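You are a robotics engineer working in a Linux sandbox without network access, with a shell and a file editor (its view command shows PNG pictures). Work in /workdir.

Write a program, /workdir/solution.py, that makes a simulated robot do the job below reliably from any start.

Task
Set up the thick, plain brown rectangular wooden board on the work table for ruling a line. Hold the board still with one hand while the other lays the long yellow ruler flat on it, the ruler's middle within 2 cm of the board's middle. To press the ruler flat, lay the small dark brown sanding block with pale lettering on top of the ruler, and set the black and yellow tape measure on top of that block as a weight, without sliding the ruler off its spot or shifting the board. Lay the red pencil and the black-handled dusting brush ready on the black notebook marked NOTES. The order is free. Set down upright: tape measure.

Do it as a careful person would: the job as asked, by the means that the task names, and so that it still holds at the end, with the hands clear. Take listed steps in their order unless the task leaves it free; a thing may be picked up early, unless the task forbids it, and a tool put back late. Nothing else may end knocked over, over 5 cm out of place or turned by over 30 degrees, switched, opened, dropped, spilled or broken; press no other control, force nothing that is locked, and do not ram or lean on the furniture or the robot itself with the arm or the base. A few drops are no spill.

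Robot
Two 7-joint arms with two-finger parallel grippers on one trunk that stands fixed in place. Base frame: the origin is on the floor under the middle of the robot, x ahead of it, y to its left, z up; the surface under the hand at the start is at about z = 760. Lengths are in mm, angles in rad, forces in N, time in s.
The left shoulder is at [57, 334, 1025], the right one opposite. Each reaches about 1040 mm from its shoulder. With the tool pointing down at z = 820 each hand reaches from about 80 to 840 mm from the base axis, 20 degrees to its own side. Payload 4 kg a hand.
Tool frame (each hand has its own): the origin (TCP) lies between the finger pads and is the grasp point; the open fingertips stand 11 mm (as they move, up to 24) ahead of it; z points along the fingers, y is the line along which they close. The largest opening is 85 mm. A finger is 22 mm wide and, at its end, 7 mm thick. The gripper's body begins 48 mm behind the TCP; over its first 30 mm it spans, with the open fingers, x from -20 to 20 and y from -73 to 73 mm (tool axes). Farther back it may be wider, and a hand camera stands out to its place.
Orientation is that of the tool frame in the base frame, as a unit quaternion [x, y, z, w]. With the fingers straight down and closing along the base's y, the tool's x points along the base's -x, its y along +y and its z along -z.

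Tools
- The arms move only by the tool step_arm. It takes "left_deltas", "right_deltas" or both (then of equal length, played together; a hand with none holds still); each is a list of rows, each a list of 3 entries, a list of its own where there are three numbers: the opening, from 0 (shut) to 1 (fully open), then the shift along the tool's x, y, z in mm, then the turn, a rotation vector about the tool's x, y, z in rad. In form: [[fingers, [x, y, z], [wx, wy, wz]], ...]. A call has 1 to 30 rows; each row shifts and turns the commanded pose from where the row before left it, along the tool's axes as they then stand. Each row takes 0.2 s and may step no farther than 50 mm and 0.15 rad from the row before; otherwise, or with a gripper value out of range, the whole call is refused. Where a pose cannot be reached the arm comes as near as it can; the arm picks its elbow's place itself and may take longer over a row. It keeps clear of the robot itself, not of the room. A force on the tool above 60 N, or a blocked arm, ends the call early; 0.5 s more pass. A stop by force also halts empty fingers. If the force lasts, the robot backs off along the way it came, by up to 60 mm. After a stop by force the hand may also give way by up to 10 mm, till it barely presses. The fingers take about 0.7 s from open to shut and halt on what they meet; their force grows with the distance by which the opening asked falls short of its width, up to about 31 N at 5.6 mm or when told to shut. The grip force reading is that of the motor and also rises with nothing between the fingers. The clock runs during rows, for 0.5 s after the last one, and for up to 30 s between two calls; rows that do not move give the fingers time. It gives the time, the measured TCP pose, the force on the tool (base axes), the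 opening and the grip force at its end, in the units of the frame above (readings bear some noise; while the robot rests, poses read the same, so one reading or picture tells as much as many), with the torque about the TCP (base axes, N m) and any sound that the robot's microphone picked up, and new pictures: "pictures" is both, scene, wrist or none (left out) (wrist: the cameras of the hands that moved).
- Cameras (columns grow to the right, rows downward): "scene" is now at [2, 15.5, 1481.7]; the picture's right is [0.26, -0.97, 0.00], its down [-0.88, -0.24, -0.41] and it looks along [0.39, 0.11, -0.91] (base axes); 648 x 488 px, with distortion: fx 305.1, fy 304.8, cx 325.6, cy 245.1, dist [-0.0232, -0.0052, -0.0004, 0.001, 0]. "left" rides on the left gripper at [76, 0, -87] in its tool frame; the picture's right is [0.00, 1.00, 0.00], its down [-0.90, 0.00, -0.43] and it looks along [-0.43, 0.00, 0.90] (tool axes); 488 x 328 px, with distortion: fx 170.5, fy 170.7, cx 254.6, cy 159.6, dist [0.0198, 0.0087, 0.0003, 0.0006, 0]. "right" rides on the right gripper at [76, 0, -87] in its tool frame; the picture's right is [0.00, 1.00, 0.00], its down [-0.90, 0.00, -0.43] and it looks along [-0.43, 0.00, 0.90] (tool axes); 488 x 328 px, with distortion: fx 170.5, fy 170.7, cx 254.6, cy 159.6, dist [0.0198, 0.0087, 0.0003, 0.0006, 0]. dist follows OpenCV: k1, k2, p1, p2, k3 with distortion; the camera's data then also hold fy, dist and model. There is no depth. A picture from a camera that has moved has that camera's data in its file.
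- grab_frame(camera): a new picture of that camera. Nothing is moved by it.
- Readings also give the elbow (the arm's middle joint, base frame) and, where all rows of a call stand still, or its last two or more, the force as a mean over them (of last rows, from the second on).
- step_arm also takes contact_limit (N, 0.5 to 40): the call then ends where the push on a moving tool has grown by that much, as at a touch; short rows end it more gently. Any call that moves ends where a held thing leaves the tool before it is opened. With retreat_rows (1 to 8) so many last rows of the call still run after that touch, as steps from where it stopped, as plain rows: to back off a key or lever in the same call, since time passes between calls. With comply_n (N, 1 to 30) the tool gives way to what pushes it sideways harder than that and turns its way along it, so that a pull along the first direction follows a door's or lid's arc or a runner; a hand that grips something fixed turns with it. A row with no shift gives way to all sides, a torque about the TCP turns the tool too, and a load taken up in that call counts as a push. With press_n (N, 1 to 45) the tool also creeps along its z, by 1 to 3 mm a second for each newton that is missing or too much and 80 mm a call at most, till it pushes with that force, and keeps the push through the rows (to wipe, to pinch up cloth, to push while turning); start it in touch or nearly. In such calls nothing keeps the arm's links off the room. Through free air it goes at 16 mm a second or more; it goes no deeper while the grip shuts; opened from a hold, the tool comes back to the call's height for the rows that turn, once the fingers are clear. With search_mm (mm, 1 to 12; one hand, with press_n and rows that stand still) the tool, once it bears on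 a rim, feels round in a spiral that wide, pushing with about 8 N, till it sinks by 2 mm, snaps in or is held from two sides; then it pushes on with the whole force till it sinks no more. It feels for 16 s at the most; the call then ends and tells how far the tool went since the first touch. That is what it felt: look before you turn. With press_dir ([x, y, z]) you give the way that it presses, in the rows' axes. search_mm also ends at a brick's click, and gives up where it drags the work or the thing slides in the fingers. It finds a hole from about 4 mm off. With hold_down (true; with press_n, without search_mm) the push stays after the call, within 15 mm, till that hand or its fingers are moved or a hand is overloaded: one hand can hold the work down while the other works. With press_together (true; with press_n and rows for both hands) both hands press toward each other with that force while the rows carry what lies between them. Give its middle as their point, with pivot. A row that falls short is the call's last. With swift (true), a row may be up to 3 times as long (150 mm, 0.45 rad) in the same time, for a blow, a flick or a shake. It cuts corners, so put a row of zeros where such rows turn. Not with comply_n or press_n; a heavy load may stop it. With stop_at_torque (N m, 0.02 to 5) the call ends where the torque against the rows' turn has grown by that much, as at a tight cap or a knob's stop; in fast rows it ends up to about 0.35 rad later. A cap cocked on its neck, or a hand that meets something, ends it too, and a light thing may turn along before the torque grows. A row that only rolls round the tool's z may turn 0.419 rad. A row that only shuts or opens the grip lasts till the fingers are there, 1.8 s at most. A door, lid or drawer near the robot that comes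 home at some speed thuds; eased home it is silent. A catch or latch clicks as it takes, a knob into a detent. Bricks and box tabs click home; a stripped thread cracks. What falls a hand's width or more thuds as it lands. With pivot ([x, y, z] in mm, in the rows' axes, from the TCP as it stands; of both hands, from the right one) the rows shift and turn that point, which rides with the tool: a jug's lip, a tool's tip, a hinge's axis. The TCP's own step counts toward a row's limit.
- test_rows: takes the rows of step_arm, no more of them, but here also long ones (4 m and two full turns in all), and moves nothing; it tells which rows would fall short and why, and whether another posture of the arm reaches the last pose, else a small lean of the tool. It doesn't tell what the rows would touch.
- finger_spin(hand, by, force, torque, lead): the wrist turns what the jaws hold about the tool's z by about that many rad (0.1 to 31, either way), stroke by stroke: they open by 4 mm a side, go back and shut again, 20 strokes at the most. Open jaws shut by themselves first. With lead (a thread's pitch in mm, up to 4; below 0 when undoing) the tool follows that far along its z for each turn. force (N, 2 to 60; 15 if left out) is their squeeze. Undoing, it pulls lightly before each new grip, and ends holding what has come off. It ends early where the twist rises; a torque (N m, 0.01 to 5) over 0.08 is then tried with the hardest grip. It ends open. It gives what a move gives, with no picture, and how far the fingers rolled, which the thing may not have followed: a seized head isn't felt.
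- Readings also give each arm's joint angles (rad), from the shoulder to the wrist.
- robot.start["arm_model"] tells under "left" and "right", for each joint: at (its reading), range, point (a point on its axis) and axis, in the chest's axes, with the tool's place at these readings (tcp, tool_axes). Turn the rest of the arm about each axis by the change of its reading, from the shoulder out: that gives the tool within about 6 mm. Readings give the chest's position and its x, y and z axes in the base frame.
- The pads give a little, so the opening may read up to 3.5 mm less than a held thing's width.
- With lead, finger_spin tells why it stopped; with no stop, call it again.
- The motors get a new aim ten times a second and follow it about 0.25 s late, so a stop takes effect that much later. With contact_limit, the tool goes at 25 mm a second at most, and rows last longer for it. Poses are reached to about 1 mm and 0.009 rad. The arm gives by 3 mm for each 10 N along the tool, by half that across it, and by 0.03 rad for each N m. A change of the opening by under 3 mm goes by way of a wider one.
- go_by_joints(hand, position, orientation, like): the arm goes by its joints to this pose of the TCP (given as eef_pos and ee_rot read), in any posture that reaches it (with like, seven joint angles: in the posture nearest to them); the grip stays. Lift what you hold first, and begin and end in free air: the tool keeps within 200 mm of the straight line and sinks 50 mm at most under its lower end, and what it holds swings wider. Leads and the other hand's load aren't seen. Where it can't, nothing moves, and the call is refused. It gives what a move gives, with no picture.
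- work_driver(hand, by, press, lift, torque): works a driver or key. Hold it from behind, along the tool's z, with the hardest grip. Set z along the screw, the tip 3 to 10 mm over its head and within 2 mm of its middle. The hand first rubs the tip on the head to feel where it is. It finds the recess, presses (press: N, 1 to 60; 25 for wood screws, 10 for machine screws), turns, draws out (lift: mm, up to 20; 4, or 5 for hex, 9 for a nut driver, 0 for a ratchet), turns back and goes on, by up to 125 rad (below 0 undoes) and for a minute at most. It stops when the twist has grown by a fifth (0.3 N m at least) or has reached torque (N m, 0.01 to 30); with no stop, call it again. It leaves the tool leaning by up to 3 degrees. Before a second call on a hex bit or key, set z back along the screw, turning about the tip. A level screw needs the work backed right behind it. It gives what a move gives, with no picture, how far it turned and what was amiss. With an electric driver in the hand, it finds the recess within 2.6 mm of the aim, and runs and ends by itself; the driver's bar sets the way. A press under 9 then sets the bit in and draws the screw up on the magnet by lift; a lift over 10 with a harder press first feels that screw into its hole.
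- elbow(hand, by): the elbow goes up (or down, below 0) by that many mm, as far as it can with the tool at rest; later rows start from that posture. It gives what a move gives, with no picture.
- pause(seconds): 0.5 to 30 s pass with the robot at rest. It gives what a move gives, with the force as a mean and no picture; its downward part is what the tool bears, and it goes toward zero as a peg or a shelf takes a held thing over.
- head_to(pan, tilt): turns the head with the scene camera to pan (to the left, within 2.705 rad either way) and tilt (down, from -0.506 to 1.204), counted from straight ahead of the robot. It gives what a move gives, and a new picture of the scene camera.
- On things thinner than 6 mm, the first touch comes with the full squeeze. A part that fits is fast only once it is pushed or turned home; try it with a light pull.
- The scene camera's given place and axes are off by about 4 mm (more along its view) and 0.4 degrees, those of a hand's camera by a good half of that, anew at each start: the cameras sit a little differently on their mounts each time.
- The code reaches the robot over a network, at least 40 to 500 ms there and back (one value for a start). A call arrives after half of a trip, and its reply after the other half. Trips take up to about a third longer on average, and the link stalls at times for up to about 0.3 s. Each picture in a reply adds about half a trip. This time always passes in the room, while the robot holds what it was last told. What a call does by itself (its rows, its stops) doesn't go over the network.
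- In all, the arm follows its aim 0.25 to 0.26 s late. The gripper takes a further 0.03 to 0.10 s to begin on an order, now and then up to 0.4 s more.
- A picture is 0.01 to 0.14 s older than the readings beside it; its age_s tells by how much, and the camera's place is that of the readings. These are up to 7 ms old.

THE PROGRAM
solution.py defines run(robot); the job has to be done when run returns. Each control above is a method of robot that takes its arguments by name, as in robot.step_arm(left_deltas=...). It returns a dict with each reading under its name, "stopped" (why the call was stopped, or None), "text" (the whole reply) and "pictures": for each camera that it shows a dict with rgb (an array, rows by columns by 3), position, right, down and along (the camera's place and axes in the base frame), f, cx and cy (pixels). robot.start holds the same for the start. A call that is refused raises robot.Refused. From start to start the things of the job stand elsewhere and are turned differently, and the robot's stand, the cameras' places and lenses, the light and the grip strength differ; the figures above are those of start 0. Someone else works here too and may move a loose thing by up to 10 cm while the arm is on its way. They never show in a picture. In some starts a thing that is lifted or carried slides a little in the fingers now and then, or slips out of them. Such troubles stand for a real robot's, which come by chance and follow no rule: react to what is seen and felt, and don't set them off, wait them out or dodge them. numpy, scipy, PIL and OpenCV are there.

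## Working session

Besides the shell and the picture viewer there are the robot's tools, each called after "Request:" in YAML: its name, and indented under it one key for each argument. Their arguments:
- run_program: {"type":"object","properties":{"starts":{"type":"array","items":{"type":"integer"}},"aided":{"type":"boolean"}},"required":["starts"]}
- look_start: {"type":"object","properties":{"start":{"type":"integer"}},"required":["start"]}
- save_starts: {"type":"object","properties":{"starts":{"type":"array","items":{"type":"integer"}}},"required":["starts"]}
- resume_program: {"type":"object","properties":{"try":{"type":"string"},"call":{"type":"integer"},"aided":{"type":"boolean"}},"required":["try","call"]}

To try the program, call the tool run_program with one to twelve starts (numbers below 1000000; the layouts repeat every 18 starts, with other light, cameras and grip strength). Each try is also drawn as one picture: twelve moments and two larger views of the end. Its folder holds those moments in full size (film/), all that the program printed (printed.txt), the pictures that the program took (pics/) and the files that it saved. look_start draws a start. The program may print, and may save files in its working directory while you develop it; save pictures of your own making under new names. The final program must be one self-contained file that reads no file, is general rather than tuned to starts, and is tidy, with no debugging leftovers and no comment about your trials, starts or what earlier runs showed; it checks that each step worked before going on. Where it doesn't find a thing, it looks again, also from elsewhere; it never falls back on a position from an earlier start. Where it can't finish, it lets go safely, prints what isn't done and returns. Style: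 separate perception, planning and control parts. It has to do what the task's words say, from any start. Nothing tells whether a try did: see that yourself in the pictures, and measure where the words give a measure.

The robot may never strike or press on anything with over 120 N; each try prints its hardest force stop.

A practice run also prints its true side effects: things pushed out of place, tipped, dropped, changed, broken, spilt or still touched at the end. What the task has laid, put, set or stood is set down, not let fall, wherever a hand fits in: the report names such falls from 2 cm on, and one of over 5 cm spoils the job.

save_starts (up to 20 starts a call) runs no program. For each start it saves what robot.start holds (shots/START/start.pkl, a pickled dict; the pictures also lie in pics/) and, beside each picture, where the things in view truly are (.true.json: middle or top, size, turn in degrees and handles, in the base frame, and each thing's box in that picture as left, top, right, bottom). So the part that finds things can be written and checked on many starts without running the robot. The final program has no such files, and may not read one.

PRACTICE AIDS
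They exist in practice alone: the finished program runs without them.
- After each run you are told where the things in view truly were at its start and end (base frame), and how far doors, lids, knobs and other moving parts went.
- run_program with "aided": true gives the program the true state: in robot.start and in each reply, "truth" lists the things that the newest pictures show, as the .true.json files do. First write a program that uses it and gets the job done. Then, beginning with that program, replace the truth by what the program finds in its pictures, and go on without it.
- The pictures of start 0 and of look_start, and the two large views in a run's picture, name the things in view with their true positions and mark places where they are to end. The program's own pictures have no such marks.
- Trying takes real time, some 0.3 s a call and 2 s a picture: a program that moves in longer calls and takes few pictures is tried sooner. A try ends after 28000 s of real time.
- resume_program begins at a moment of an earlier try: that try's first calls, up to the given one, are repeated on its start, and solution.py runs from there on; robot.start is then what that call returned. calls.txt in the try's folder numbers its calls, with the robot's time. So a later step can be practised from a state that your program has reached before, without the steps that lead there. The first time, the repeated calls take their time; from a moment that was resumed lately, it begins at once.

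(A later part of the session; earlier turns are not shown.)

```bash
cd /workdir; cat src/p4_control.py; cat src/p1_model.py
```

```text
# ======================================================================================
# Control: moving the hands, feeling for contact, taking pictures
# ======================================================================================

MOST_ROWS = 30


class Rig:
    """The robot's controls, with the latest readings and what each hand was last told."""

    def __init__(self, robot):
        self.robot, self.reading = robot, robot.start
        self.arms = {hand: Arm(hand, robot.start) for hand in HANDS}
        self.aims = {hand: self.measured(hand) for hand in HANDS}
        self.openings = {hand: FULL_OPENING for hand in HANDS}

    def call(self, control, **arguments):
        reply = getattr(self.robot, control)(**arguments)
        self.reading = {**self.reading, **reply}
        return reply

    def joints(self, hand):
        return np.array(self.reading[f"{hand}_joint angles"])

    def measured(self, hand):
        axes = Rotation.from_quat(self.reading[f"{hand}_ee_rot"]).as_matrix()
        heading, roll, tilt = Rotation.from_matrix(axes * [-1, 1, -1]).as_euler("ZXY")
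        return self.arms[hand].unwound([*self.reading[f"{hand}_eef_pos"], heading, -tilt, roll], self.joints(hand)[6])

    def is_at(self, hand, aim, tolerance=15.0):
        measured = self.measured(hand)
        turn = Rotation.from_matrix(tool_axes(measured).T @ tool_axes(aim)).magnitude()
        return max(np.linalg.norm(measured[:3] - aim[:3]), 200 * turn) < tolerance

    def width(self, hand):
        return self.reading[f"{hand}_width"]

    def rows(self, hand, aims):
        """The rows that take the commanded pose through these aims."""
        aims = np.array([self.aims[hand], *aims])
        axes = tool_axes(aims)
        grip = float(np.clip(self.openings[hand] / FULL_OPENING, 0, 1))
        return [[grip, (axes[i].T @ (aims[i + 1, :3] - aims[i, :3])).tolist(),
                 Rotation.from_matrix(axes[i].T @ axes[i + 1]).as_rotvec().tolist()]
                for i in range(len(aims) - 1)]

    def steps(self, hand, waypoints, pace):
        """Aims along the waypoints, one for each row, that start and end gently."""
        points = np.array([self.aims[hand], *waypoints])
        legs = np.diff(points, axis=0)
        lengths = np.maximum(np.linalg.norm(legs[:, :3], axis=1) / pace[0], np.abs(legs[:, 3:]).sum(1) / pace[1])
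        marks = np.append(0, np.cumsum(lengths + 1e-9))
        speeds = np.ones(int(np.ceil(marks[-1])) + (marks[-1] > 1))
        speeds[[0, -1]] = 0.5 if len(speeds) > 1 else 1
        at = np.cumsum(speeds) / speeds.sum() * marks[-1]
        return list(np.column_stack([np.interp(at, marks, column) for column in points.T]))

    def can_follow(self, hand, waypoints):
        """Whether the arm gets through these waypoints from where it is."""
        aims = self.steps(hand, waypoints, FAST)
        aims = aims[::-1][::len(aims) // MOST_ROWS + 1][::-1]
        try:
            reply = self.robot.test_rows(**{f"{hand}_deltas": self.rows(hand, aims)})
        except self.robot.Refused:
            return False
        return f"{hand} hand would fall short" not in reply

    def step(self, hand, aims, **options):
        """One call with a row for each aim. Tells whether the hand got to the last one."""
        reply = self.call("step_arm", **{f"{hand}_deltas": self.rows(hand, aims)}, **options)
        self.aims[hand] = np.array(aims[-1])
        cut_short = reply["stopped"] or any(key.startswith(f"{hand} hand out of reach") for key in reply)
        for either in HANDS:
            if (cut_short and either == hand) or not self.is_at(either, self.aims[either], 6.0):
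                self.aims[either] = self.measured(either)
        return not reply["stopped"] and self.is_at(hand, aims[-1])

    def play(self, hand, aims, **options):
        return all(self.step(hand, part, **options) for part in np.array_split(aims, -(-len(aims) // MOST_ROWS)))

    def follow(self, hand, waypoints, pace=FAST, **options):
        return self.play(hand, self.steps(hand, waypoints, pace), **options)

    def change_posture(self, hand, aim, joints):
        """Goes to an aim high in free air by the joints, if it can, in the posture nearest to the given one."""
        with suppress(self.robot.Refused):
            self.call("go_by_joints", hand=hand, position=aim[:3].tolist(), like=list(joints),
                      orientation=Rotation.from_matrix(tool_axes(aim)).as_quat().tolist())
        self.aims[hand] = self.measured(hand)

    def trimmed(self, hand, aim):
        """The aim to command so that the hand, as it now deviates, gets to this one."""
        most = np.array([6, 6, 6, 0.03, 0.03, 0.03])
        return aim + np.clip(self.aims[hand] - self.measured(hand), -most, most)

    def feel_down(self, hand, aim, margin, depth):
        """Goes to a margin above an aim, and creeps down to a depth below it, until the hand touches.

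        Gives how far above the aim it stopped, or None if it met nothing."""
        near = shifted(aim, margin * UP)
        if self.follow(hand, [near], GUARDED, contact_limit=5):
            near = self.trimmed(hand, near)
            if self.play(hand, [shifted(near, -down * UP) for down in np.arange(margin + depth)], contact_limit=3):
                return None
        return self.measured(hand)[2] - aim[2]

    def set_fingers(self, hand, opening):
        self.openings[hand] = opening
        self.step(hand, [self.aims[hand]])
        return self.width(hand)

    def press_down(self, hand, force, shift=(0, 0, 0)):
        """Presses straight down while it makes a shift, and keeps pressing until the hand is moved."""
        aim = self.aims[hand]
        aims = [aim] * 8 + (list(np.linspace(aim, shifted(aim, shift), 15)) if np.any(shift) else [])
        self.step(hand, aims, press_n=force, press_dir=(tool_axes(aim).T @ -UP).tolist(), hold_down=True)
        self.aims[hand] = self.measured(hand)

    def bearing(self, hand):
        """The force with which a hand presses down."""
        return self.reading[f"{hand}_contact_force"][2]

    def turn_head(self, pan, tilt):
        self.call("head_to", pan=pan, tilt=tilt)

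    def view(self, camera):
        picture = self.call("grab_frame", camera=camera)["pictures"][camera]
        return View(picture, body_spheres(self.reading, self.arms))
"""Sets up a board for ruling a line, and lays a pencil and a brush on a notebook.

The parts are: the model of things and robot, perception, planning, control, and the job
that ties them together. Lengths are in mm, angles in rad, places in the base frame.
"""
from collections import Counter
from contextlib import suppress
from dataclasses import dataclass, field, replace
from functools import partial
from itertools import product

import cv2
import numpy as np
from scipy.ndimage import gaussian_filter1d
from scipy.sparse import csr_matrix
from scipy.sparse.csgraph import dijkstra
from scipy.spatial.transform import Rotation

# ======================================================================================
# Model: the things of the job and the robot's body
# ======================================================================================

TABLE_Z = 760.0
TRAVEL_HEIGHT = 150.0           # of empty fingers above the table; clears the tallest things on it
HANDS = ("left", "right")
SIDE = {"left": 1.0, "right": -1.0}
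OTHER = {"left": "right", "right": "left"}
FULL_OPENING = 85.0
HAND_LENGTH = 310.0             # from the wrist's centre to the TCP
UP = np.array([0.0, 0.0, 1.0])


@dataclass(frozen=True)
class Thing:
    """A thing of the job, with the size of the box around it."""
    name: str
    length: float
    width: float
    height: float
    period: float = np.pi       # the turn after which it looks the same


BOARD = Thing("board", 200, 120, 30)
NOTEBOOK = Thing("notebook", 210, 155, 13)
RULER = Thing("ruler", 312, 34, 3)
BLOCK = Thing("sanding block", 110, 60, 13)
TAPE = Thing("tape measure", 72, 32, 67, 2 * np.pi)
PENCIL = Thing("pencil", 172, 8, 8)
BRUSH = Thing("dusting brush", 155, 22, 24, 2 * np.pi)
THINGS = (BOARD, NOTEBOOK, RULER, BLOCK, TAPE, PENCIL, BRUSH)
TOPPLED = Thing("toppled tape measure", 68, 72, 32, 2 * np.pi)      # its length runs from its foot to its top
OTHER_FORM = {TAPE: TOPPLED, TOPPLED: TAPE}
GOES_ON = {PENCIL: NOTEBOOK, BRUSH: NOTEBOOK, RULER: BOARD, BLOCK: RULER, TAPE: BLOCK}   # in working order


def foundation(thing):
    """The thing at the bottom of the pile to which a thing belongs."""
    return foundation(GOES_ON[thing]) if thing in GOES_ON else thing


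def direction(angle):
    """The level unit vector (or vectors) at this angle from the base's x."""
    return np.stack([np.cos(angle), np.sin(angle)], -1)


def wrap(angle, period=2 * np.pi):
    return (angle + period / 2) % period - period / 2


@dataclass(frozen=True, eq=False)
class Spot:
    """Where a thing lies: its middle, the way of its length, the height of its underside."""
    thing: Thing
    xy: np.ndarray
    yaw: float
    base: float = TABLE_Z

    @property
    def top(self):
        return self.base + self.thing.height

    @property
    def axes(self):
        return direction(np.array([self.yaw, self.yaw + np.pi / 2]))

    def to_base(self, local):
        return self.xy + np.asarray(local, float) @ self.axes

    def to_local(self, xy):
        return (np.asarray(xy, float) - self.xy) @ self.axes.T

    def outline(self, step=None):
        """The corners of the footprint or, with a step, points all round it."""
        half = np.array([self.thing.length, self.thing.width]) / 2
        corners = half * np.array([[1, 1], [-1, 1], [-1, -1], [1, -1]])
        if step:
            corners = np.vstack([np.linspace(a, b, int(np.linalg.norm(b - a) / step) + 2)
                                 for a, b in zip(corners, np.roll(corners, -1, 0))])
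        return self.to_base(corners)

    def corners(self, margin=0.0):
        """The eight corners of the box around the thing, widened by a margin."""
        half = np.array([self.thing.length, self.thing.width]) / 2 + margin
        return np.array([[*self.to_base(half * signs), z] for *signs, z
                         in product((-1, 1), (-1, 1), (self.base, self.top))])

    def level_distance(self, xy):
        """How far points lie outside the footprint (negative inside)."""
        over = np.abs(self.to_local(xy)) - np.array([self.thing.length, self.thing.width]) / 2
        return np.linalg.norm(np.maximum(over, 0), axis=-1) + np.minimum(over.max(-1), 0)

    def distance(self, points):
        """How far points in space lie from the thing, which counts as solid down to the table."""
        level, above = self.level_distance(points[..., :2]), points[..., 2] - self.top
        return (np.hypot(np.maximum(level, 0), np.maximum(above, 0))
                + np.minimum(np.maximum(level, above), 0))

    def carried(self, before, after):
        """This spot, taken along by a thing that went from one spot to another."""
        return replace(self, xy=after.to_base(before.to_local(self.xy)), yaw=self.yaw + after.yaw - before.yaw,
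                       base=self.base + after.base - before.base)

    def shift_from(self, other):
        """The most that a point on the thing's axis lies away from its place at another spot."""
        turn = abs(wrap(self.yaw - other.yaw, self.thing.period))
        return np.linalg.norm(self.xy - other.xy) + turn * min(self.thing.length / 2, 60)


# An aim is a pose of a hand: x, y, z of the TCP, heading, tilt, roll. With no tilt and roll
# the fingers point down and the tool's -x points along the heading. A tilt turns the tool
# about the line along which the fingers close; below zero it lifts the camera's side.

def tool_axes(aim):
    """The tool's rotation matrix at an aim, or the matrices at an array of aims."""
    aim = np.asarray(aim, float)
    angles = (aim[..., [3, 5, 4]] * [1, 1, -1]).reshape(-1, 3)
    matrices = Rotation.from_euler("ZXY", angles).as_matrix() * [-1, 1, -1]
    return matrices.reshape(aim.shape[:-1] + (3, 3))


def shifted(aim, shift):
    return np.asarray(aim, float) + np.concatenate([shift, np.zeros(3)])


def carried_aim(aim, before, after):
    """An aim, taken along by a thing that went from one spot to another."""
    return np.array([*after.to_base(before.to_local(aim[:2])), aim[2], aim[3] + after.yaw - before.yaw, *aim[4:]])


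def tip_length(opening):
    """How far the fingertips stand ahead of the TCP at an opening."""
    return np.interp(opening, [0, 12, 25, 38, 51, 68, 85], [24.2, 24.3, 24, 22.9, 20.6, 16.6, 10.9])


def hand_spheres(opening):
    """The hand as spheres (x, y, z, radius) in the tool frame; the first twelve are the pads."""
    tip, half = tip_length(opening), opening / 2
    pairs = list(product((-1, 1), repeat=2))
    spheres = [(7 * i, j * (half + r), tip - back, r)
               for back, r in ((4, 4), (17, 5), (30, 6)) for i, j in pairs]
    spheres += [(7 * i, j * (half + 16), tip - 46, 14) for i, j in pairs]
    spheres += [(5 * i, j * (half / 2 + 40), -72, 15) for i, j in pairs]
    spheres += [(0, 0, -68, 24), (0, 0, -112, 40), (0, 0, -160, 41),         # palm
                (82, 0, -98, 23), (-45, 0, -100, 22),                        # camera, back box
                (60, -25, -152, 26), (60, 25, -152, 26),                     # sensor bar
                (0, 0, -210, 44), (0, 0, -260, 48), (0, 0, -HAND_LENGTH, 55)]
    return np.array(spheres, float)


def with_radii(centres, radii):
    return np.concatenate([centres, np.broadcast_to(radii, centres.shape[:-1])[..., None]], -1)


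def place_spheres(aim, spheres):
    """Tool-frame spheres in the base frame, at an aim or at each of an array of aims."""
    aim = np.asarray(aim, float)
    return with_radii(aim[..., None, :3] + spheres[:, :3] @ np.swapaxes(tool_axes(aim), -1, -2), spheres[:, 3])


def sphere_gaps(sets, others):
    """The least gap between each of some sets of spheres and one set of others."""
    sets, gaps = np.float32(sets), np.inf
    x, y, z, radii = np.ascontiguousarray(np.moveaxis(sets, -1, 0))
    for other in np.float32(others):
        apart = np.sqrt((x - other[0]) ** 2 + (y - other[1]) ** 2 + (z - other[2]) ** 2)
        gaps = np.minimum(gaps, apart - other[3])
    return (gaps - radii).min(-1)


class Arm:
    """What one arm can reach, judged by the wrist's place relative to the shoulder."""
    NEAREST, FARTHEST = 256.0, 721.0
    TWIST_LIMIT = 2.55          # of the last joint, with room for the elbow's own choice
    ELBOW_RISE, LINK_RADIUS = 400.0, 62.0

    def __init__(self, hand, start):
        self.hand, self.side = hand, SIDE[hand]
        points = np.array(start["arm_model"][hand]["point"], float)
        chest, axes = np.array(start["chest position"]), np.array(start["chest axes"])
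        self.shoulder = chest + np.array([*points[0, :2], points[1, 2]]) @ axes

    def to_wrist(self, aim):
        aim = np.asarray(aim, float)
        return aim[..., :3] - HAND_LENGTH * tool_axes(aim)[..., 2] - self.shoulder

    def azimuth(self, aim):
        wrist = self.to_wrist(aim)
        return np.arctan2(wrist[..., 1], wrist[..., 0])

    def twist(self, aim):
        """About the angle of the last joint at an aim, with the elbow up."""
        return wrap(np.pi - self.side * (np.asarray(aim)[..., 3] - self.azimuth(aim)))

    def unwound(self, aim, twist=0.0):
        """The same pose, with the full turns in its heading that put the last joint near twist."""
        aim = np.array(aim, float)
        wanted = self.azimuth(aim) + self.side * (np.pi - twist)
        aim[..., 3] = wanted + wrap(aim[..., 3] - wanted)
        return aim

    def within_reach(self, aim):
        """The aim, moved level if it is out of reach or would stand the upper arm on end."""
        wrist = self.to_wrist(aim)
        radius = np.linalg.norm(wrist[:2])
        least = self.NEAREST + 0.25 * max(0, wrist[2] - 100)
        most = np.sqrt(self.FARTHEST ** 2 - wrist[2] ** 2)
        return shifted(aim, [*(wrist[:2] * (np.clip(radius, least, most) / radius - 1)), 0])

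    def overlook(self, aim, spot):
        """An aim above another from which the hand's camera sees a spot and its surroundings."""
        z = tool_axes(aim)[:, 2]
        rise = max(TABLE_Z + TRAVEL_HEIGHT - spot.base, 120, 0.6 * spot.thing.length)
        return self.within_reach(shifted(aim, z * rise / z[2]))

    def plumb_overlook(self, heading, spot):
        """The like, straight over the spot's middle."""
        return self.overlook([*spot.xy, spot.top + 20, heading, 0, 0], spot)

    def rest_aim(self):
        """Where the hand waits, clear of the work and of the head's view of it."""
        azimuth = self.side * 1.0
        return self.unwound([*(self.shoulder[:2] + 400 * direction(azimuth)), TABLE_Z + 290, azimuth + np.pi, 0, 0])

    def route(self, start, goal):
        """Waypoints for the empty hand: up over all things, across and down, all within reach."""
        goal = self.unwound(goal)
        ends = [shifted(aim, max(0, TABLE_Z + TRAVEL_HEIGHT + 24 - aim[2]) * UP) for aim in (start, goal)]
        return [self.within_reach(aim) for aim in np.linspace(*ends, 9)] + [goal]

    def spheres(self, aim, in_hand):
        """The given tool-frame spheres at an aim, and the links as if they ran level at the elbow's height."""
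        links = self.shoulder + np.linspace(0, 1, 9)[:, None] * self.to_wrist(aim)[..., None, :] * [1, 1, 0]
        links = with_radii(links + self.ELBOW_RISE * UP, self.LINK_RADIUS)
        return np.concatenate([place_spheres(aim, in_hand), links], -2)

    def swing_strain(self, spot):
        """A cost for leaning far to both ends of a thing, which only goes well across the arm at a middle reach."""
        x, y = spot.xy - self.shoulder[:2]
        return ((np.hypot(x, y) - 540) / 60) ** 2 + ((abs(wrap(spot.yaw - np.arctan2(y, x))) - 1.75) / 0.25) ** 2

    def strain(self, aim):
        """A cost for being near the arm's limits; infinite beyond them."""
        stretch, twist = np.linalg.norm(self.to_wrist(aim), axis=-1), np.abs(self.twist(aim))
        room = np.minimum(stretch - self.NEAREST, self.FARTHEST - stretch)
        cost = np.maximum(0, 1 - room / 25) * 0.4 + 0.1 * twist + np.maximum(0, twist - 1.9)
        return np.where((room < 0) | (twist > self.TWIST_LIMIT), np.inf, cost)


def body_spheres(reading, arms):
    """Both arms with their hands as spheres (x, y, z, radius) in the base frame."""
    spheres = []
    for hand, arm in arms.items():
        axes = Rotation.from_quat(reading[f"{hand}_ee_rot"]).as_matrix()
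        own = hand_spheres(reading[f"{hand}_width"])
        pivots = np.array([(14 * i, 16 * j, -66, 9) for i, j in product((-1, 1), repeat=2)])
        knuckles = np.linspace(own[8:12] + [0, 0, -16, 2], pivots, 5).reshape(-1, 4)
        own = np.vstack([own, (own[:16] + own[4:20]) / 2, knuckles])
        own[:, :3] = reading[f"{hand}_eef_pos"] + own[:, :3] @ axes.T
        wrist, elbow = reading[f"{hand}_eef_pos"] - HAND_LENGTH * axes[:, 2], reading[f"{hand}_elbow"]
        joints = [wrist, elbow, arm.shoulder, arm.shoulder - 300 * UP]
        links = np.vstack([np.linspace(a, b, 9) for a, b in zip(joints, joints[1:])])
        spheres += [own + [0, 0, 0, 2], with_radii(links, arm.LINK_RADIUS)]
    return np.vstack(spheres)
```

```bash
cd /workdir; sed -n 1,330p src/p2_perception.py
```

```text
# ======================================================================================
# Perception: colours, models of how the things look, and the search for them in a picture
# ======================================================================================

LIGHT, GREEN, BLUE, HUE = range(4)      # a pixel's features
TAPE_HUB = np.array([-2.0, 0.0, 34.0])  # the middle of its discs, in the tape measure's frame
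NEUTRAL = 0.4                           # the evidence of a probe that cannot be seen


def between(values, none_below, low, high, none_above):
    """1 from low to high, falling to 0 at the outer bounds."""
    return np.clip(np.minimum((values - none_below) / (low - none_below),
                              (none_above - values) / (none_above - high)), 0, 1)


def ramp(values, none, full):
    return np.clip((values - none) / (full - none), 0, 1)


def colour_features(rgb):
    """Log brightness and hue, both relative to the table's wood, and green and blue over red."""
    red, green, blue = cv2.split(cv2.GaussianBlur(rgb.astype(np.float32), (0, 0), 0.6) + 4)
    light, hue = np.log(red + green + blue), (green - blue) / np.maximum(red - blue, 12)
    wood = (blue < 0.36 * red) & (red > 60) & (np.abs(hue - 0.32) < 0.1)
    usual = [np.median(f[wood]) for f in (light, hue)] if wood.mean() > 0.02 else (5.55, 0.32)
    return cv2.merge([light - usual[0], green / red, blue / red, hue - usual[1]])


def yellow(f):
    return ramp(f[..., HUE], 0.13, 0.24) * ramp(f[..., BLUE], 0.8, 0.68) * ramp(f[..., LIGHT], -1.1, -0.7)


def glossy_yellow(f):
    """Yellow, or the glare that can lie on it."""
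    return np.maximum(yellow(f), 0.9 * ramp(f[..., LIGHT], 0.6, 0.8))


def not_yellow(f):
    return 1 - yellow(f)


def light_wood(f):
    return (between(f[..., HUE], 0, 0.04, 0.14, 0.24) * between(f[..., BLUE], 0.2, 0.28, 0.48, 0.62)
            * ramp(f[..., LIGHT], -0.5, -0.1))


def dark_wood(f):
    return (between(f[..., HUE], -0.12, -0.03, 0.2, 0.35) * between(f[..., BLUE], 0.28, 0.37, 0.6, 0.72)
            * between(f[..., LIGHT], -1.5, -1.0, 0.1, 0.5))


def grey(f):
    return between(f[..., BLUE], 0.42, 0.6, 1.15, 1.4) * between(f[..., LIGHT], -2.2, -1.6, 0.6, 1.1)


def black(f):
    return between(f[..., BLUE], 0.42, 0.6, 1.1, 1.4) * ramp(f[..., LIGHT], 0.35, 0.0)


def table_wood(f):
    """The table top, also where a sheen lies on it."""
    sheen = np.clip(f[..., LIGHT], 0, 0.6)
    return (ramp(f[..., BLUE] - 0.6 * sheen, 0.46, 0.36) * between(f[..., HUE] + 0.2 * sheen, -0.2, -0.12, 0.1, 0.2)
            * ramp(f[..., LIGHT], -1.4, -0.9))


def pale(f):
    """Glare on the table, or a pale cloth spread on it."""
    return ramp(f[..., LIGHT], -0.05, 0.25) * between(f[..., BLUE], 0.25, 0.35, 1.12, 1.25) * (1 - yellow(f))


def open_ground(f):
    return np.maximum(table_wood(f), pale(f))


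def contrast(a, b):
    """Whether two colours differ as they do across the edge of a thing."""
    step = (a - b)[..., :3] * np.float32([1.0, 3.0, 2.0])
    return ramp(np.sqrt(np.einsum("...i,...i", step, step)), 0.06, 0.36)


# A cue turns the features at a station's few probes into evidence from 0 to 1.

def patch(colour):
    """Probes of which one at least has this colour."""
    return lambda f: colour(f).max(-1)


def edge(colour):
    """A probe of this colour, and probes beyond the thing's outline that differ from it."""
    return lambda f: (0.3 + 0.7 * colour(f[..., 0, :])) * contrast(f[..., :1, :], f[..., 1:, :]).max(-1)


def yellow_end(f):
    """A yellow probe, and one that is not."""
    return glossy_yellow(f[..., 0, :]) * not_yellow(f[..., 1, :])


def plain(f):
    """Probes that are all alike."""
    return 1 - contrast(f[..., :1, :], f[..., 1:, :]).max(-1)


def red_line(f):
    """A probe that is redder than those at both its sides, on wood or on a grey ground."""
    middle, step = f[..., 0, :], (f[..., 1:, :] - f[..., :1, :]).min(-2)
    on_wood = ramp(step[..., HUE], 0.02, 0.1) * ramp(middle[..., BLUE], 0.8, 0.6)
    return (np.maximum(on_wood, ramp(step[..., GREEN], 0.01, 0.1)) * ramp(middle[..., HUE], -0.02, -0.1)
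            * ramp(middle[..., GREEN], 0.98, 0.85) * ramp(middle[..., LIGHT], -1.2, -0.8))


def dark_line(f):
    """Two probes beside a line and some on it, of which one is dark and darker than those two."""
    inner, outer = f[..., 2:, LIGHT].min(-1), f[..., :2, LIGHT].min(-1)
    return ramp(inner, 0.45, 0.05) * ramp(outer - inner, -0.15, 0.25) * grey(f[..., 2:, :]).max(-1).clip(0.3)


def lettering(f):
    """Two probes of which one is brighter than all the others."""
    return ramp(f[..., :2, LIGHT].max(-1) - f[..., 2:, LIGHT].max(-1), -0.02, 0.15)


def white_mark(f):
    """A whitish probe that is far brighter than the darkest of the others."""
    return (ramp(f[..., 0, LIGHT] - f[..., 1:, LIGHT].min(-1), 0.3, 0.8) * ramp(f[..., 0, BLUE], 0.5, 0.68)
            * ramp(f[..., 0, LIGHT], -0.2, 0.3))


@dataclass(frozen=True, eq=False)
class Part:
    """Stations on a thing that are judged together, each with its probes in the thing's frame."""
    cue: callable
    probes: np.ndarray          # stations x probes x 3
    weight: float = 1.0
    normals: np.ndarray = None  # of stations that can face away from the camera

    def thinned(self):
        """The part with fewer stations, for a first sifting."""
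        if self.normals is not None:
            return self
        return replace(self, probes=self.probes[::4])


def stations(xs, ys, z, *offsets):
    """Stations on a level grid, each with probes at these offsets (or one at the station)."""
    points = np.array(list(product(xs, ys, [z])), float)
    return points[:, None] + np.array(offsets or [(0, 0, 0)], float)


def slab_parts(thing, colour, slack):
    """A flat box of one colour: its middle, its whole top, and its four edges."""
    x, y, z = thing.length / 2, thing.width / 2, thing.height
    along, across = (np.linspace(-0.85, 0.85, int(np.clip(half / 12, 3, 9))) * half for half in (x, y))
    core = 0.6 * y * np.array([-1, 0, 1])
    parts = [Part(patch(colour), stations(core, core, z), 0.3),
             Part(patch(colour), stations(along, 0.7 * y * np.array([-1, 0, 1]), z), 1.5)]
    for sign in (-1, 1):
        step = sign * slack
        parts += [Part(edge(colour), stations(along, [sign * y], z, (0, -step, 0), (0, step, 0), (0, step, -z))),
                  Part(edge(colour), stations([sign * x], across, z, (-step, 0, 0), (step, 0, 0), (step, 0, -z)),
                       min(1.0, 2 * y / x + 0.2))]
    return parts


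def board_parts(slack):
    """A light slab whose top looks a little smaller than the box around it."""
    return slab_parts(replace(BOARD, length=BOARD.length - 3, width=BOARD.width - 2), light_wood, slack + 1)


def ruler_parts(slack):
    """A yellow strip. Its ends weigh more, as they alone tell how far along it lies."""
    probes = np.vstack([stations([RULER.length / 2], [-8, 8], RULER.height, (-step, 0, 0), (step, 0, 0))
                        for step in (slack + 1, slack + 7)])
    ends = [Part(yellow_end, probes * [sign, 1, 1], 1.3) for sign in (-1, 1)]
    return slab_parts(RULER, yellow, slack) + ends


def block_parts(slack):
    """A dark slab with two lines of lettering along its middle."""
    lines = stations(np.linspace(-27, 27, 7), [0], BLOCK.height, *[(0, y, 0) for y in (-7, 7, -22, 22)])
    return slab_parts(BLOCK, dark_wood, slack) + [Part(lettering, lines, 0.5)]


def notebook_parts(slack):
    """A grey slab that is plain but for a word across it, toward one of its ends."""
    word = stations([0], np.linspace(-20, 20, 7), NOTEBOOK.height, *[(x, 0, 0) for x in (-50, 50, -28, 28)])
    halves = [stations(np.linspace(-85, 85, 7), ys, NOTEBOOK.height, (0, 0, 0), (7, 0, 0), (0, 7, 0))
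              for ys in ([-40, -58], [40, 58])]
    cover = replace(NOTEBOOK, width=NOTEBOOK.width - 5)     # without the spiral
    return slab_parts(cover, grey, slack) + [Part(lettering, word, 0.5)] + [Part(plain, half) for half in halves]


def pencil_parts(slack):
    """A red line between two pale ends, the ferrule and the bare point."""
    beside = [(0, 0, 0), (0, -5.5 - slack, 0), (0, 5.5 + slack, 0)]
    line = [Part(red_line, stations(xs, [0], 5, *beside))
            for xs in (np.linspace(-18, 18, 5), np.linspace(-63, -27, 5), np.linspace(27, 63, 5))]
    beyond = Part(lambda f: 1 - red_line(f), stations([-103, -96, -74, 74, 96, 103], [0], 5, *beside), 0.7)
    ends = Part(lambda f: ramp(f[..., 0, GREEN] - f[..., 1, GREEN], 0.0, 0.2),
                np.array([[(x, 0, 5), (0.75 * x, 0, 5)] for x in (-76, -72, 72, 76)], float), 0.7)
    return line + [beyond, ends]


def brush_parts(slack):
    """A black, glossy barrel with a white band and, before the bristles, a pale collar."""
    def barrel(xs):
        out = 12 + slack
        return Part(dark_line, stations(xs, [0], 11, *[(0, y, 0) for y in (-out, out, -6, 0, 6)]))

    def mark(xs, ys, z, back):
        return Part(white_mark, stations(xs, ys, z, (0, 0, 0), (back, -5, -4), (back, 5, -4)))

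    butt = Part(edge(black), stations([-78], [0], 11, (slack + 2, 0, 0), (-slack - 2, 0, 0)), 0.3)
    return [mark([5, 11], [-3, 3], 16, 22), barrel([22, 29, 36, 43, 48]), barrel([-70, -62, -54, -40, -25]),
            mark([56], [-6, 0, 6], 15, -16), butt]


def tape_parts(slack):
    """A round black case with a yellow button on its top and a yellow disc on each side."""
    def around_hub(degrees, radius, across):
        angles, sides = np.array(list(product(np.radians(degrees), (-1, 1)))).T
        radial = np.column_stack([np.cos(angles), 0 * angles, np.sin(angles)])
        outward = np.outer(sides, [0, 1, 0])
        return (TAPE_HUB + radius * radial + across * outward)[:, None], radial, outward

    band, radial, _ = around_hub([-30, 0, 25, 100, 125, 150, 180, 210], 31, 7)
    discs, _, outward = around_hub([45, 135, 225, 315], 22, 16)
    rims, up, aside = around_hub([35, 60, 120, 145], 24, 15.5)
    top, out = [-18, -2, 12], 17 + slack
    sides = [Part(edge(black), stations(top, [0], 60, (0, 8 * sign, 0), (0, out * sign, 0), (0, out * sign, -52)), 0.7)
             for sign in (-1, 1)]
    ends = [Part(edge(black), stations([-2], [-8, 8], 44, (25 * sign, 0, 0), ((35 + slack) * sign, 0, 0),
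                                       ((39 + slack) * sign, 0, -42)), 0.4) for sign in (-1, 1)]
    core = Part(patch(lambda f: np.maximum(black(f), yellow(f))), stations([-9, 0, 9], [-9, 0, 9], 34), 0.3)
    return [core, Part(patch(yellow), stations([19, 26], [-3, 3], 60), 1.5), Part(patch(black), band, 1.5, radial),
            Part(patch(yellow), discs, 1.5, outward), Part(patch(yellow), rims, 0.5, aside + 0.35 * up), *sides, *ends]


def toppled_parts(slack):
    """The tape measure on its side: a yellow disc with a label or clip, in a dark rim with a square foot."""
    def ring(degrees, *radii):
        points = direction(np.radians(degrees))[:, None] * np.array(radii)[:, None]
        return np.dstack([points, np.full(points.shape[:2], z)])

    def as_dark(f):
        return black(f[..., 1, :]) * ramp(f[..., 1, LIGHT] - f[..., 0, LIGHT], 0.6, 0.25)

    def silhouette(points, outward, leeway, weight):
        """The case's edge on both its sides: on the ground where its wall faces the camera, else at its face."""
        points, outward = (np.column_stack([xy, np.zeros(len(xy))]) for xy in (points, outward))
        probes = points[:, None] + outward[:, None] * np.array([[-leeway], [leeway]])
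        probes, normals = np.vstack([probes + 2 * UP, probes + z * UP]), np.vstack([outward, 0.4 * UP - outward])
        return [Part(edge(black), probes * mirror, weight, normals * mirror) for mirror in ([1, 1, 1], [1, -1, 1])]

    z, radial = TOPPLED.height, direction(np.radians([20, 35, 50, 65]))
    arcs = [Part(patch(glossy_yellow), ring(middle + np.array([-12, 12]), 25 - slack, 24))
            for middle in (180, 135, -135, 90, -90, 45, -45)]
    return [Part(patch(yellow), ring(np.arange(0, 360, 20), 25 - slack, 24), 2.0), *arcs,
            *silhouette([(-34, 10), (-34, 21), (-34, 28)], [(-1, 0)] * 3, slack + 1, 1.5),
            *silhouette([(-29, 36), (-22, 36)], [(0, 1)] * 2, slack + 4, 1.0),
            *silhouette(33 * radial, radial, slack + 0.5, 1.0),
            *(Part(as_dark, ring(side * np.array([128, 132, 136]), 31, 43 - slack), 1.0) for side in (-1, 1)),
            Part(patch(not_yellow), stations([-5, 5], [-5, 5], z)),
            Part(patch(not_yellow), ring(np.arange(0, 360, 30), 30, 29 + slack))]


@dataclass(frozen=True)
class Look:
    """How a thing is searched for. The first of its parts is a small one at its middle."""
    parts: callable             # of the slack allowed at its edges
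    step: float                 # of the coarse search, in mm at the middle and at the ends


LOOKS = {
    BOARD: Look(board_parts, 8),
    NOTEBOOK: Look(notebook_parts, 8),
    RULER: Look(ruler_parts, 8),
    BLOCK: Look(block_parts, 6),
    TAPE: Look(tape_parts, 6),
    TOPPLED: Look(toppled_parts, 5),
    PENCIL: Look(pencil_parts, 4),
    BRUSH: Look(brush_parts, 4),
}


def merit(evidence):
    """A part's factor in a score; a part that does not match lowers it without wiping it out."""
    return 0.08 + 0.92 * evidence


@dataclass(frozen=True)
class Sighting:
    spot: Spot
    score: float                # from 0 to 1
    seen: float                 # the share of the thing's parts that were in view

    @property
    def fit(self):
        """The score of the parts that were in view."""
        return (self.score / merit(NEUTRAL) ** (1 - self.seen)) ** (1 / max(self.seen, 0.1))


class View:
    """One picture as colour features, without lens distortion and without the robot itself."""

    def __init__(self, picture, body):
        rgb, self.position = picture["rgb"], np.asarray(picture["position"], float)
        lens = np.array([[picture["f"], 0, picture["cx"]],
                         [0, picture.get("fy", picture["f"]), picture["cy"]],
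                         [0, 0, 1]])
        self.matrix = lens @ np.array([picture[axis] for axis in ("right", "down", "along")], float)
        self.size, self.focal_length = rgb.shape[1::-1], picture["f"]
        maps = cv2.initUndistortRectifyMap(lens, np.asarray(picture.get("dist", np.zeros(5)), float),
                                           None, lens, self.size, cv2.CV_32FC1)
        self.features = self.sample(colour_features(rgb), *maps)
        self.features[self.covered(body)] = np.nan

    @staticmethod
    def sample(image, columns, rows):
        return cv2.remap(image, columns.astype(np.float32), rows.astype(np.float32), cv2.INTER_LINEAR,
                         borderValue=(np.nan,) * 4)

    def covered(self, spheres):
        """The pixels whose rays meet one of the spheres."""
        columns, rows = np.meshgrid(*(np.arange(1.5, n, 4) for n in self.size))
        rays = np.stack([columns, rows, np.ones_like(rows)], -1) @ np.linalg.inv(self.matrix).T
        centres = spheres[:, :3] - self.position
        tangents = (centres ** 2).sum(1) - spheres[:, 3] ** 2
```

```bash
cd /workdir; sed -n 330,640p src/p2_perception.py; cat src/d_tail.py
```

```text
        tangents = (centres ** 2).sum(1) - spheres[:, 3] ** 2
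        ahead = rays @ centres[tangents > 0].T / np.linalg.norm(rays, axis=-1, keepdims=True)
        hit = (ahead > np.sqrt(tangents[tangents > 0])).any(-1)
        return cv2.resize(hit.astype(np.float32), self.size) > 0.1

    def pixel_size(self, xy):
        return np.linalg.norm(self.position - [*xy, TABLE_Z]) / self.focal_length

    def project(self, points):
        pixels = (points - self.position) @ self.matrix.T
        return pixels[..., :2] / np.maximum(pixels[..., 2:], 1e-3)

    def hidden_by(self, spots, margin=3.0):
        """The pixels that show these things."""
        hidden = np.zeros(self.size[::-1], np.uint8)
        for spot in spots:
            corners = spot.corners(margin)
            if ((corners - self.position) @ self.matrix[2]).min() > 5:
                cv2.fillConvexPoly(hidden, cv2.convexHull(self.project(corners).round().astype(np.int32)), 1)
        return hidden > 0


class Finder:
    """Searches one view for one thing."""

    def __init__(self, view, thing, hiding=(), grounds=(open_ground,)):
        self.view, self.thing, self.look = view, thing, LOOKS[thing]
        self.features = np.where(view.hidden_by(hiding)[..., None], np.float32(np.nan), view.features)
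        wider = replace(thing, length=thing.length + 26, width=thing.width + 22)
        ring = Spot(wider, np.zeros(2), 0.0).outline(step=thing.length / 5)
        heights = (0, thing.height) if thing.height > 25 else (thing.height / 2,)
        probes = np.stack([np.column_stack([ring, np.full(len(ring), z)]) for z in heights], 1)
        self.around = Part(patch(lambda f: np.max([ground(f) for ground in grounds], 0)), probes, 2.0)

    def parts(self, slack, xy):
        """The thing's parts and its surroundings, with no less slack than a pixel covers there."""
        return self.look.parts(max(slack, 1.2 * self.view.pixel_size(xy))) + [self.around]

    def judge(self, poses, base, parts):
        """For each pose (x, y, yaw): how well the parts match, and the share of them in view."""
        chunks = [self.judge_few(poses[i:i + 8000], base, parts) for i in range(0, len(poses), 8000)]
        return np.concatenate(chunks, 1)

    def judge_few(self, poses, base, parts):
        turns = Rotation.from_rotvec(poses[:, 2:] * UP).as_matrix()
        origins = np.column_stack([poses[:, :2], np.full(len(poses), base)]) - self.view.position
        matrices = (self.view.matrix @ np.dstack([turns, origins])).astype(np.float32)
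        total, seen, weights = 0.0, 0.0, 0.0
        for part in parts:
            probes = part.probes.reshape(-1, 3)
            u, v, depth = np.moveaxis(matrices @ np.float32([*probes.T, np.ones(len(probes))]), 1, 0)
            depth = np.maximum(depth, 1e-3)
            features = self.view.sample(self.features, u / depth, v / depth)
            evidence = part.cue(features.reshape(len(poses), *part.probes.shape[:2], 4))
            counts = np.ones(evidence.shape)
            if part.normals is not None:
                eye = -np.einsum("nij,ni->nj", turns, origins)[:, None] - part.probes[:, 0]
                counts = ramp((eye * part.normals).sum(-1) / np.linalg.norm(eye, axis=-1), 0.1, 0.3) + 1e-6
            weight, count = part.weight * counts.max(1), counts.sum(1)
            total += weight * np.log(merit((np.nan_to_num(evidence, nan=NEUTRAL) * counts).sum(1) / count))
            seen += weight * (np.isfinite(evidence) * counts).sum(1) / count
            weights += weight
        return np.array([np.exp(total / weights), seen / weights])

    def check(self, spot):
        """How well a spot matches, allowing for another camera's error."""
        score, seen = self.judge(np.array([[*spot.xy, spot.yaw]]), spot.base, self.parts(7.0, spot.xy))[:, 0]
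        return Sighting(spot, score, seen)

    def refine(self, spot):
        """The best match near a spot."""
        pose, arm = np.array([*spot.xy, spot.yaw]), self.thing.length / 2
        grid = np.array(list(product(np.linspace(-1, 1, 7), repeat=3))) / [1, 1, arm]
        for span, slack in ((1.5 * self.look.step, 5.0), (6.0, 3.5), (4.0, 2.5), (3.0, 2.5)):
            poses = pose + span * grid @ Rotation.from_rotvec(-pose[2] * UP).as_matrix()
            scores, seen = self.judge(poses, spot.base, self.parts(slack, pose[:2]))
            shares = np.exp((scores - scores.max()) / 0.015)
            pose = shares @ poses / shares.sum()
        return Sighting(replace(spot, xy=pose[:2], yaw=pose[2]), scores.max(), seen[scores.argmax()])

    def search(self, centre, radius, base, allowed=None, count=4):
        """The best few matches with their middles in a circle, best first."""
        step, parts = self.look.step, self.parts(0.8 * self.look.step, centre)
        offsets = np.stack(np.meshgrid(*[np.arange(-radius, radius, step)] * 2), -1).reshape(-1, 2)
        middles = centre + offsets[np.hypot(*offsets.T) < radius]
        middles = middles[allowed(middles)] if allowed else middles
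        if not len(middles):
            return []

        def turned(number):
            yaws = np.arange(number) * self.thing.period / number
            return np.column_stack([np.repeat(middles, number, 0), np.tile(yaws, len(middles))])

        if len(middles) > 4000:
            around = replace(self.around.thinned(), weight=parts[0].weight)
            scores, seen = self.judge(turned(6), base, [parts[0], around])
            middles = middles[np.argsort(-(scores * seen).reshape(-1, 6).max(1))[:4000]]
        poses = turned(int(self.thing.period * self.thing.length / 2 / step))
        scores = self.judge(poses, base, [part.thinned() for part in parts])[0]
        poses = poses[np.argsort(-scores)[:5000]]
        scores, found = self.judge(poses, base, parts)[0], []
        for _ in range(count):
            best = poses[scores.argmax()]
            found.append(self.refine(Spot(self.thing, best[:2], best[2], base)))
            alike = np.abs(wrap(poses[:, 2] - best[2], self.thing.period)) < 0.5
            scores[alike & (np.hypot(*(poses[:, :2] - best[:2]).T) < 25)] = 0
        return sorted(found, key=lambda sighting: -sighting.score)


class Terrain:
    """The table's edges, and how high the other things on it can be at most, in cells."""
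    CELL, CORNER, SHAPE = 8.0, np.array([-200.0, -1000.0]), (200, 275)
    TALLEST = 135.0             # of things that are not part of the job
    CLOTH = 60.0                # of what is pale or hidden, until a view shows bare wood there

    def __init__(self, view, spots):
        self.cells = self.CORNER + self.CELL * np.stack(np.indices(self.SHAPE), -1)
        wood = self.on_table_plane(view, table_wood(view.features) > 0.5)
        self.normals, self.offsets = self.edges(self.cells[wood], np.array([spot.xy for spot in spots]))
        self.on_table = self.depth(self.cells) > 14
        self.doubtful = self.on_table.copy()
        self.clear_up(view, spots)
        reddish = (view.features[..., GREEN] < 0.8) & (view.features[..., LIGHT] > -0.6)
        cluttered = (open_ground(view.features) < 0.5) & ~reddish & ~view.hidden_by(spots, 12)
        harmless = self.without_specks(~self.on_table_plane(view, cluttered) | ~self.on_table)
        self.solid, eye = np.zeros(self.SHAPE, np.float32), view.position - TABLE_Z * UP
        for height in np.arange(0, self.TALLEST, 15):
            behind = eye[:2] + (self.cells - eye[:2]) * eye[2] / (eye[2] - height)
            self.solid[~harmless & ~harmless[self.index(behind)]] = height + 15
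        beyond = self.cells @ self.normals.T - self.offsets
        own_side = self.offsets.argmin()
        self.solid[(beyond.max(-1) > 30) & (beyond[..., own_side] < 0)] = self.TALLEST

    @staticmethod
    def edges(wood, middles):
        """The normals and offsets of the rectangle around the things at which the wood ends most sharply."""
        marks = np.arange(-2000, 2000, 4.0)

        def edge_across(normal):
            slope = gaussian_filter1d(np.histogram(wood @ normal, marks)[0].astype(float), 2, order=1)
            slope[marks[1:] < (middles @ normal).max()] = np.inf
            return slope.min(), marks[slope.argmin()] + 2

        normals = direction(np.radians(np.arange(0, 90, 0.5)[:, None] + [0, 90, 180, 270]))
        found = np.array([[edge_across(normal) for normal in four] for four in normals])
        best = found[..., 0].sum(1).argmin()
        return normals[best], found[best, :, 1]

    def depth(self, xy):
        """How far inside the table's edges points lie."""
        return (self.offsets - xy @ self.normals.T).min(-1)

    def index(self, xy):
        cells = np.rint((xy - self.CORNER) / self.CELL).astype(int)
        return tuple(np.moveaxis(np.clip(cells, 0, np.array(self.SHAPE) - 1), -1, 0))

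    def disc(self, radius):
        return cv2.getStructuringElement(cv2.MORPH_ELLIPSE, (2 * round(radius / self.CELL) + 1,) * 2)

    def on_table_plane(self, view, mask):
        pixels = view.project(np.dstack([self.cells, np.full(self.SHAPE, TABLE_Z)]))
        return view.sample(np.float32(mask), pixels[..., 0], pixels[..., 1]) > 0.5

    def without_specks(self, mask):
        closed = cv2.morphologyEx(np.uint8(mask), cv2.MORPH_CLOSE, self.disc(8))
        return cv2.morphologyEx(closed, cv2.MORPH_OPEN, self.disc(16)) > 0

    def clear_up(self, view, spots):
        """Removes the doubt where a view shows bare wood or the things of the job."""
        bare = self.on_table_plane(view, (table_wood(view.features) > 0.5) | view.hidden_by(spots, 12))
        self.doubtful &= ~self.without_specks(bare | ~self.doubtful)

    def heights(self):
        return np.maximum(self.solid, np.float32(self.CLOTH) * self.doubtful)


TOP_COLOURS = {BOARD: light_wood, NOTEBOOK: grey, RULER: yellow, BLOCK: dark_wood}   # of what can bear things


class Scene:
    """Where the things of the job are believed to lie, kept up to date from views."""
    NEARBY = 150.0              # how far from its last spot a thing is looked for first

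    def __init__(self):
        self.spots = {}
        self.refuted = []       # spots at which a close look did not show the thing
        self.terrain = None     # known after the first survey

    def others(self, thing):
        return [spot for other, spot in self.spots.items() if other not in (thing, OTHER_FORM.get(thing))]

    def riders(self, thing):
        """The things that lie on a thing or on each other above it, lowest first."""
        pile = [self.spots[thing]] if thing in self.spots else []
        for spot in sorted(self.others(thing), key=lambda spot: spot.base):
            if any(abs(spot.base - lower.top) < 1 and lower.level_distance(spot.outline(step=10)).min() < 0
                   for lower in pile):
                pile.append(spot)
        return [spot.thing for spot in pile[1:]]

    def in_place(self, thing):
        """Whether a thing lies where the job wants it, with some room for the error of seeing."""
        spot, below = self.spots.get(thing), self.spots.get(GOES_ON.get(thing))
        if not spot or not below or abs(spot.base - below.top) > 1:
            return False
        along, across = np.abs(below.to_local(spot.xy))
        leeway = 4 * bool(self.riders(thing))
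        if thing is RULER:
            return np.hypot(along, across) < 12 + leeway
        if thing is BLOCK:
            return along < 45 and across < 9 + leeway and self.in_place(RULER)
        if thing is TAPE:
            return along < 25 and across < 13 and self.in_place(BLOCK)
        return below.level_distance(spot.xy) < -18 and below.level_distance(spot.outline()).max() < 22

    def supports(self, thing):
        """The spots of the things on which a thing could lie."""
        riders = self.riders(thing)
        return [spot for spot in self.others(thing)
                if thing not in (BOARD, NOTEBOOK) and spot.thing in TOP_COLOURS and spot.thing not in riders]

    def top_near(self, xy):
        """The height of the highest thing within a hand's half width of a point."""
        return max([TABLE_Z] + [spot.top for spot in self.spots.values() if spot.level_distance(xy) < 55])

    def level(self, thing, xy):
        """The height at which a thing would lie with its middle at these points."""
        level = np.full(np.shape(xy)[:-1], TABLE_Z)
        for support in self.supports(thing):
            level = np.where(support.level_distance(xy) < 0, np.maximum(level, support.top), level)
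        return level

    def has_room(self, thing, base, xy):
        """Whether a thing could lie at a height with its middle at these points."""
        room = self.level(thing, xy) == base
        if self.terrain:
            room &= self.terrain.depth(xy) > -15
        for other in self.others(thing):
            if other.thing not in TOP_COLOURS and other.base == base > TABLE_Z:
                room &= other.level_distance(xy) > thing.width / 2 - 12
        return room

    def finder(self, view, thing, base, held):
        """A finder for a thing at a height: higher things hide it, its supports lie around it."""
        supports = self.supports(thing)
        pile = [lower for lower, upper in product(supports, repeat=2)
                if abs(upper.top - base) < 1 and lower.top <= upper.top and lower.level_distance(upper.xy) < 0]
        hiding = [spot for spot in self.others(thing) if spot.top > base + thing.height]
        return Finder(view, thing, [*hiding, *held], [open_ground] + [TOP_COLOURS[spot.thing] for spot in pile])

    def sightings(self, view, thing, centre, radius, held=()):
        """The places in a circle where a view may show a thing, on the table or on other things."""
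        found = []
        for base in {TABLE_Z, *(support.top for support in self.supports(thing))}:
            finder = self.finder(view, thing, base, held)
            found += finder.search(centre, radius, base, partial(self.has_room, thing, base))
        return found

    def settle(self, spot):
        """Takes a spot as a thing's new one; what lies on the thing goes along."""
        self.spots.pop(OTHER_FORM.get(spot.thing), None)
        old = self.spots.get(spot.thing)
        if old:
            spot = replace(spot, yaw=old.yaw + wrap(spot.yaw - old.yaw, spot.thing.period))
            for rider in self.riders(spot.thing):
                self.spots[rider] = self.spots[rider].carried(old, spot)
        self.spots[spot.thing] = spot

    def following(self, spot, base):
        """Where a spot is now that was chosen on a thing's earlier spot (or, with None, on the table)."""
        return spot.carried(base, self.spots[base.thing]) if base else spot

    def unmoved(self, view, thing, held=()):
        """The sighting of a thing at its last spot."""
        return self.finder(view, thing, self.spots[thing].base, held).check(self.spots[thing])

    def nearby(self, view, thing, held=()):
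        """The best sighting of a thing near its last spot, which stands if a partial view agrees with it."""
        old, same = self.spots[thing], self.unmoved(view, thing, held)
        found = self.sightings(view, thing, old.xy, self.NEARBY, held)
        if thing is TOPPLED or held:        # a round outline or a load in the way lets many spots fit
            kept = self.finder(view, thing, old.base, held).refine(old)
            found = [kept, *(sighting for sighting in found if sighting.score > kept.score + 0.05)]
        best = max(found, default=same, key=lambda sighting: sighting.score - sighting.spot.shift_from(old) / 5000)
        return same if same.seen < 0.78 and same.fit > min(best.fit, 1) - 0.06 else best

    def in_any_form(self, view, thing):
        """The like, allowing for the tape measure having toppled over or been stood up."""
        found = [self.nearby(view, thing)]
        if thing in OTHER_FORM:
            found += self.sightings(view, OTHER_FORM[thing], self.spots[thing].xy, self.NEARBY)
        return max(found, key=lambda sighting: sighting.score)

    def anywhere(self, view, thing):
        """The best sighting of a thing within the hands' reach; refuted spots count for less."""
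        def worth(sighting):
            return sighting.score - 0.12 * sum(spot.thing is thing and spot.level_distance(sighting.spot.xy) < 25
                                               for spot in self.refuted)
        best = max(self.sightings(view, thing, np.array([450.0, 50.0]), 800), key=worth)
        return replace(best, score=worth(best))


# ---- development logging (not part of the final program) ----
import pickle, time, traceback
np.set_printoptions(suppress=True, linewidth=200, precision=2)
_NAMES={'mahogany blank':BOARD,'notebook':NOTEBOOK,'ruler':RULER,'sanding block':BLOCK,'tape measure':TAPE,'pencil':PENCIL,'dusting brush':BRUSH}
_LOG=[]; _TXT=[]; _ST={'truth':{},'job':None}
def _say(*a):
    _TXT.append(f"[{_ST['job'].rig.reading['clock']:6.1f} #{_ST.get('n',0)}] "+' '.join(str(x) for x in a))
def _wrapm(cls,name,after=None,before=None):
    old=getattr(cls,name)
    def new(self,*a,**k):
        if before: before(self,*a,**k)
        r=old(self,*a,**k)
        if after: after(self,r,*a,**k)
        return r
    setattr(cls,name,new)
def _truth(thing):
    for t in _ST['job'].rig.reading.get('truth',[]):
        if _NAMES.get(t['name']) in (thing,OTHER_FORM.get(thing,0)):
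            return Spot(thing,np.array(t['centre'][:2]),np.radians(t['yaw'])+(np.pi/2 if thing in (BLOCK,NOTEBOOK) else 0),t['foot_top_z'][0]),t['tilt']
def _desc(s):
    t=_truth(s.spot.thing); d=f"{s.spot.thing.name[:6]} {s.spot.xy.round()} {np.degrees(s.spot.yaw):.0f} z{s.spot.base:.0f} sc {s.score:.2f} seen {s.seen:.2f} fit {s.fit:.2f}"
    if t: d+=f" ERR {t[0].to_local(s.spot.xy).round(1)} {np.degrees(wrap(s.spot.yaw-t[0].yaw,np.pi)):.0f} dz {s.spot.base-t[0].base:.0f} tilt {t[1]}"
    return d
def _after_call(self,r,control,**k):
    _ST['n']=_ST.get('n',0)+1
    if r.get('sound'): _say('SOUND',r['sound'])
    if r.get('stopped') and 'contact_limit' not in k: _say('STOP',control,str(r['stopped'])[:150])
    if control=='step_arm' and 'short' in r['text']: _say('SHORT',r['text'][max(0,r['text'].index('short')-80):][:220].replace('\n',' '))
    if control=='grab_frame':
        j=_ST['job']; _say('pic',len(_LOG),k['camera'])
        _LOG.append(dict(r={**self.reading},camera=k['camera'],spots={t.name:(s.xy,s.yaw,s.base) for t,s in j.scene.spots.items()},held=j.grasp and {**j.grasp.__dict__,'thing':j.grasp.thing.name}))
        for t in self.reading.get('truth',[]):
            if j.grasp and _NAMES.get(t['name']) is j.grasp.thing:
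                e=j.grasp.spot(self.measured(j.grasp.hand)); _say('  inhand',e.to_local(t['centre'][:2]).round(1),round(t['centre'][2]-e.base-e.thing.height/2,1),'tilt',t['tilt'])
_wrapm(Rig,'call',_after_call)
_wrapm(Scene,'nearby',lambda s,r,*a:_say('  near',_desc(r)))
_wrapm(Scene,'in_any_form',lambda s,r,v,t:r.spot.thing is t or _say('  FORM',_desc(r)))
_wrapm(Scene,'anywhere',lambda s,r,*a:_say('  any ',_desc(r)))
_wrapm(Rig,'feel_down',lambda s,r,h,aim,*a:_say('touch',h,r if r is None else round(r,1),(s.measured(h)-aim).round(3)[[0,1,3,4,5]]))
_wrapm(Rig,'set_fingers',lambda s,r,h,o:_say('fingers',h,o,'->',r,s.reading[h+'_grasp_force']))
_wrapm(Rig,'bearing',lambda s,r,h:_say('bearing',r))
_wrapm(Rig,'can_follow',lambda s,r,h,w:r or _say('CANNOT',h,np.round(w[-1],2)))
_wrapm(Rig,'change_posture',before=lambda s,h,a,j:_say('POSTURE',h,s.joints(h)))
def _dev(s,r,h,a,**k):
    if r and not s.is_at(h,a[-1],8): _say('DEV',h,(s.measured(h)-a[-1]).round(3),s.joints(h))
    if abs(s.joints(h)[2])>2.2: _say('ODD',h,s.joints(h))
_wrapm(Rig,'step',_dev)
_wrapm(Rig,'play',lambda s,r,h,a,**k:r or 'contact_limit' in k or _say('MISSED',h,(s.measured(h)-a[-1]).round(2),s.joints(h)))
_wrapm(Job,'choose',lambda s,r,t:_say('PLAN',r.grasp.thing.name,f"{r.cost:.1f}",r.grasp.hand,np.round([r.grasp.turn,r.grasp.tilt,r.grasp.roll,r.grasp.along],2),'to',r.target.xy.round(),round(np.degrees(r.target.yaw)),r.target.base,'hold',None if r.hold is None else r.hold.round(2)))
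_wrapm(LowPath,'waypoints',lambda s,r:_ST['job'].grasp and _say('path',len(r)*5,'top',round(max(w[2] for w in r)-s.lowest+s.style.clearance)))
for _n in ('find','review','put_aside'): _wrapm(Job,_n,before=lambda s,*a,_n=_n:_say(_n.upper(),*[t.name for t in a]))
_print=print
def print(*a): _say('PRINT',*a); _print(*a)
def run(robot):
    job=Job(robot); _ST['job']=job; _ST['n']=0
    try: job.run()
    except Exception: _TXT.append(traceback.format_exc()); raise
    finally:
        open('log.txt','w').write('\n'.join(_TXT)+'\n'); pickle.dump((robot.start,_LOG),open('dev.pkl','wb'))
```

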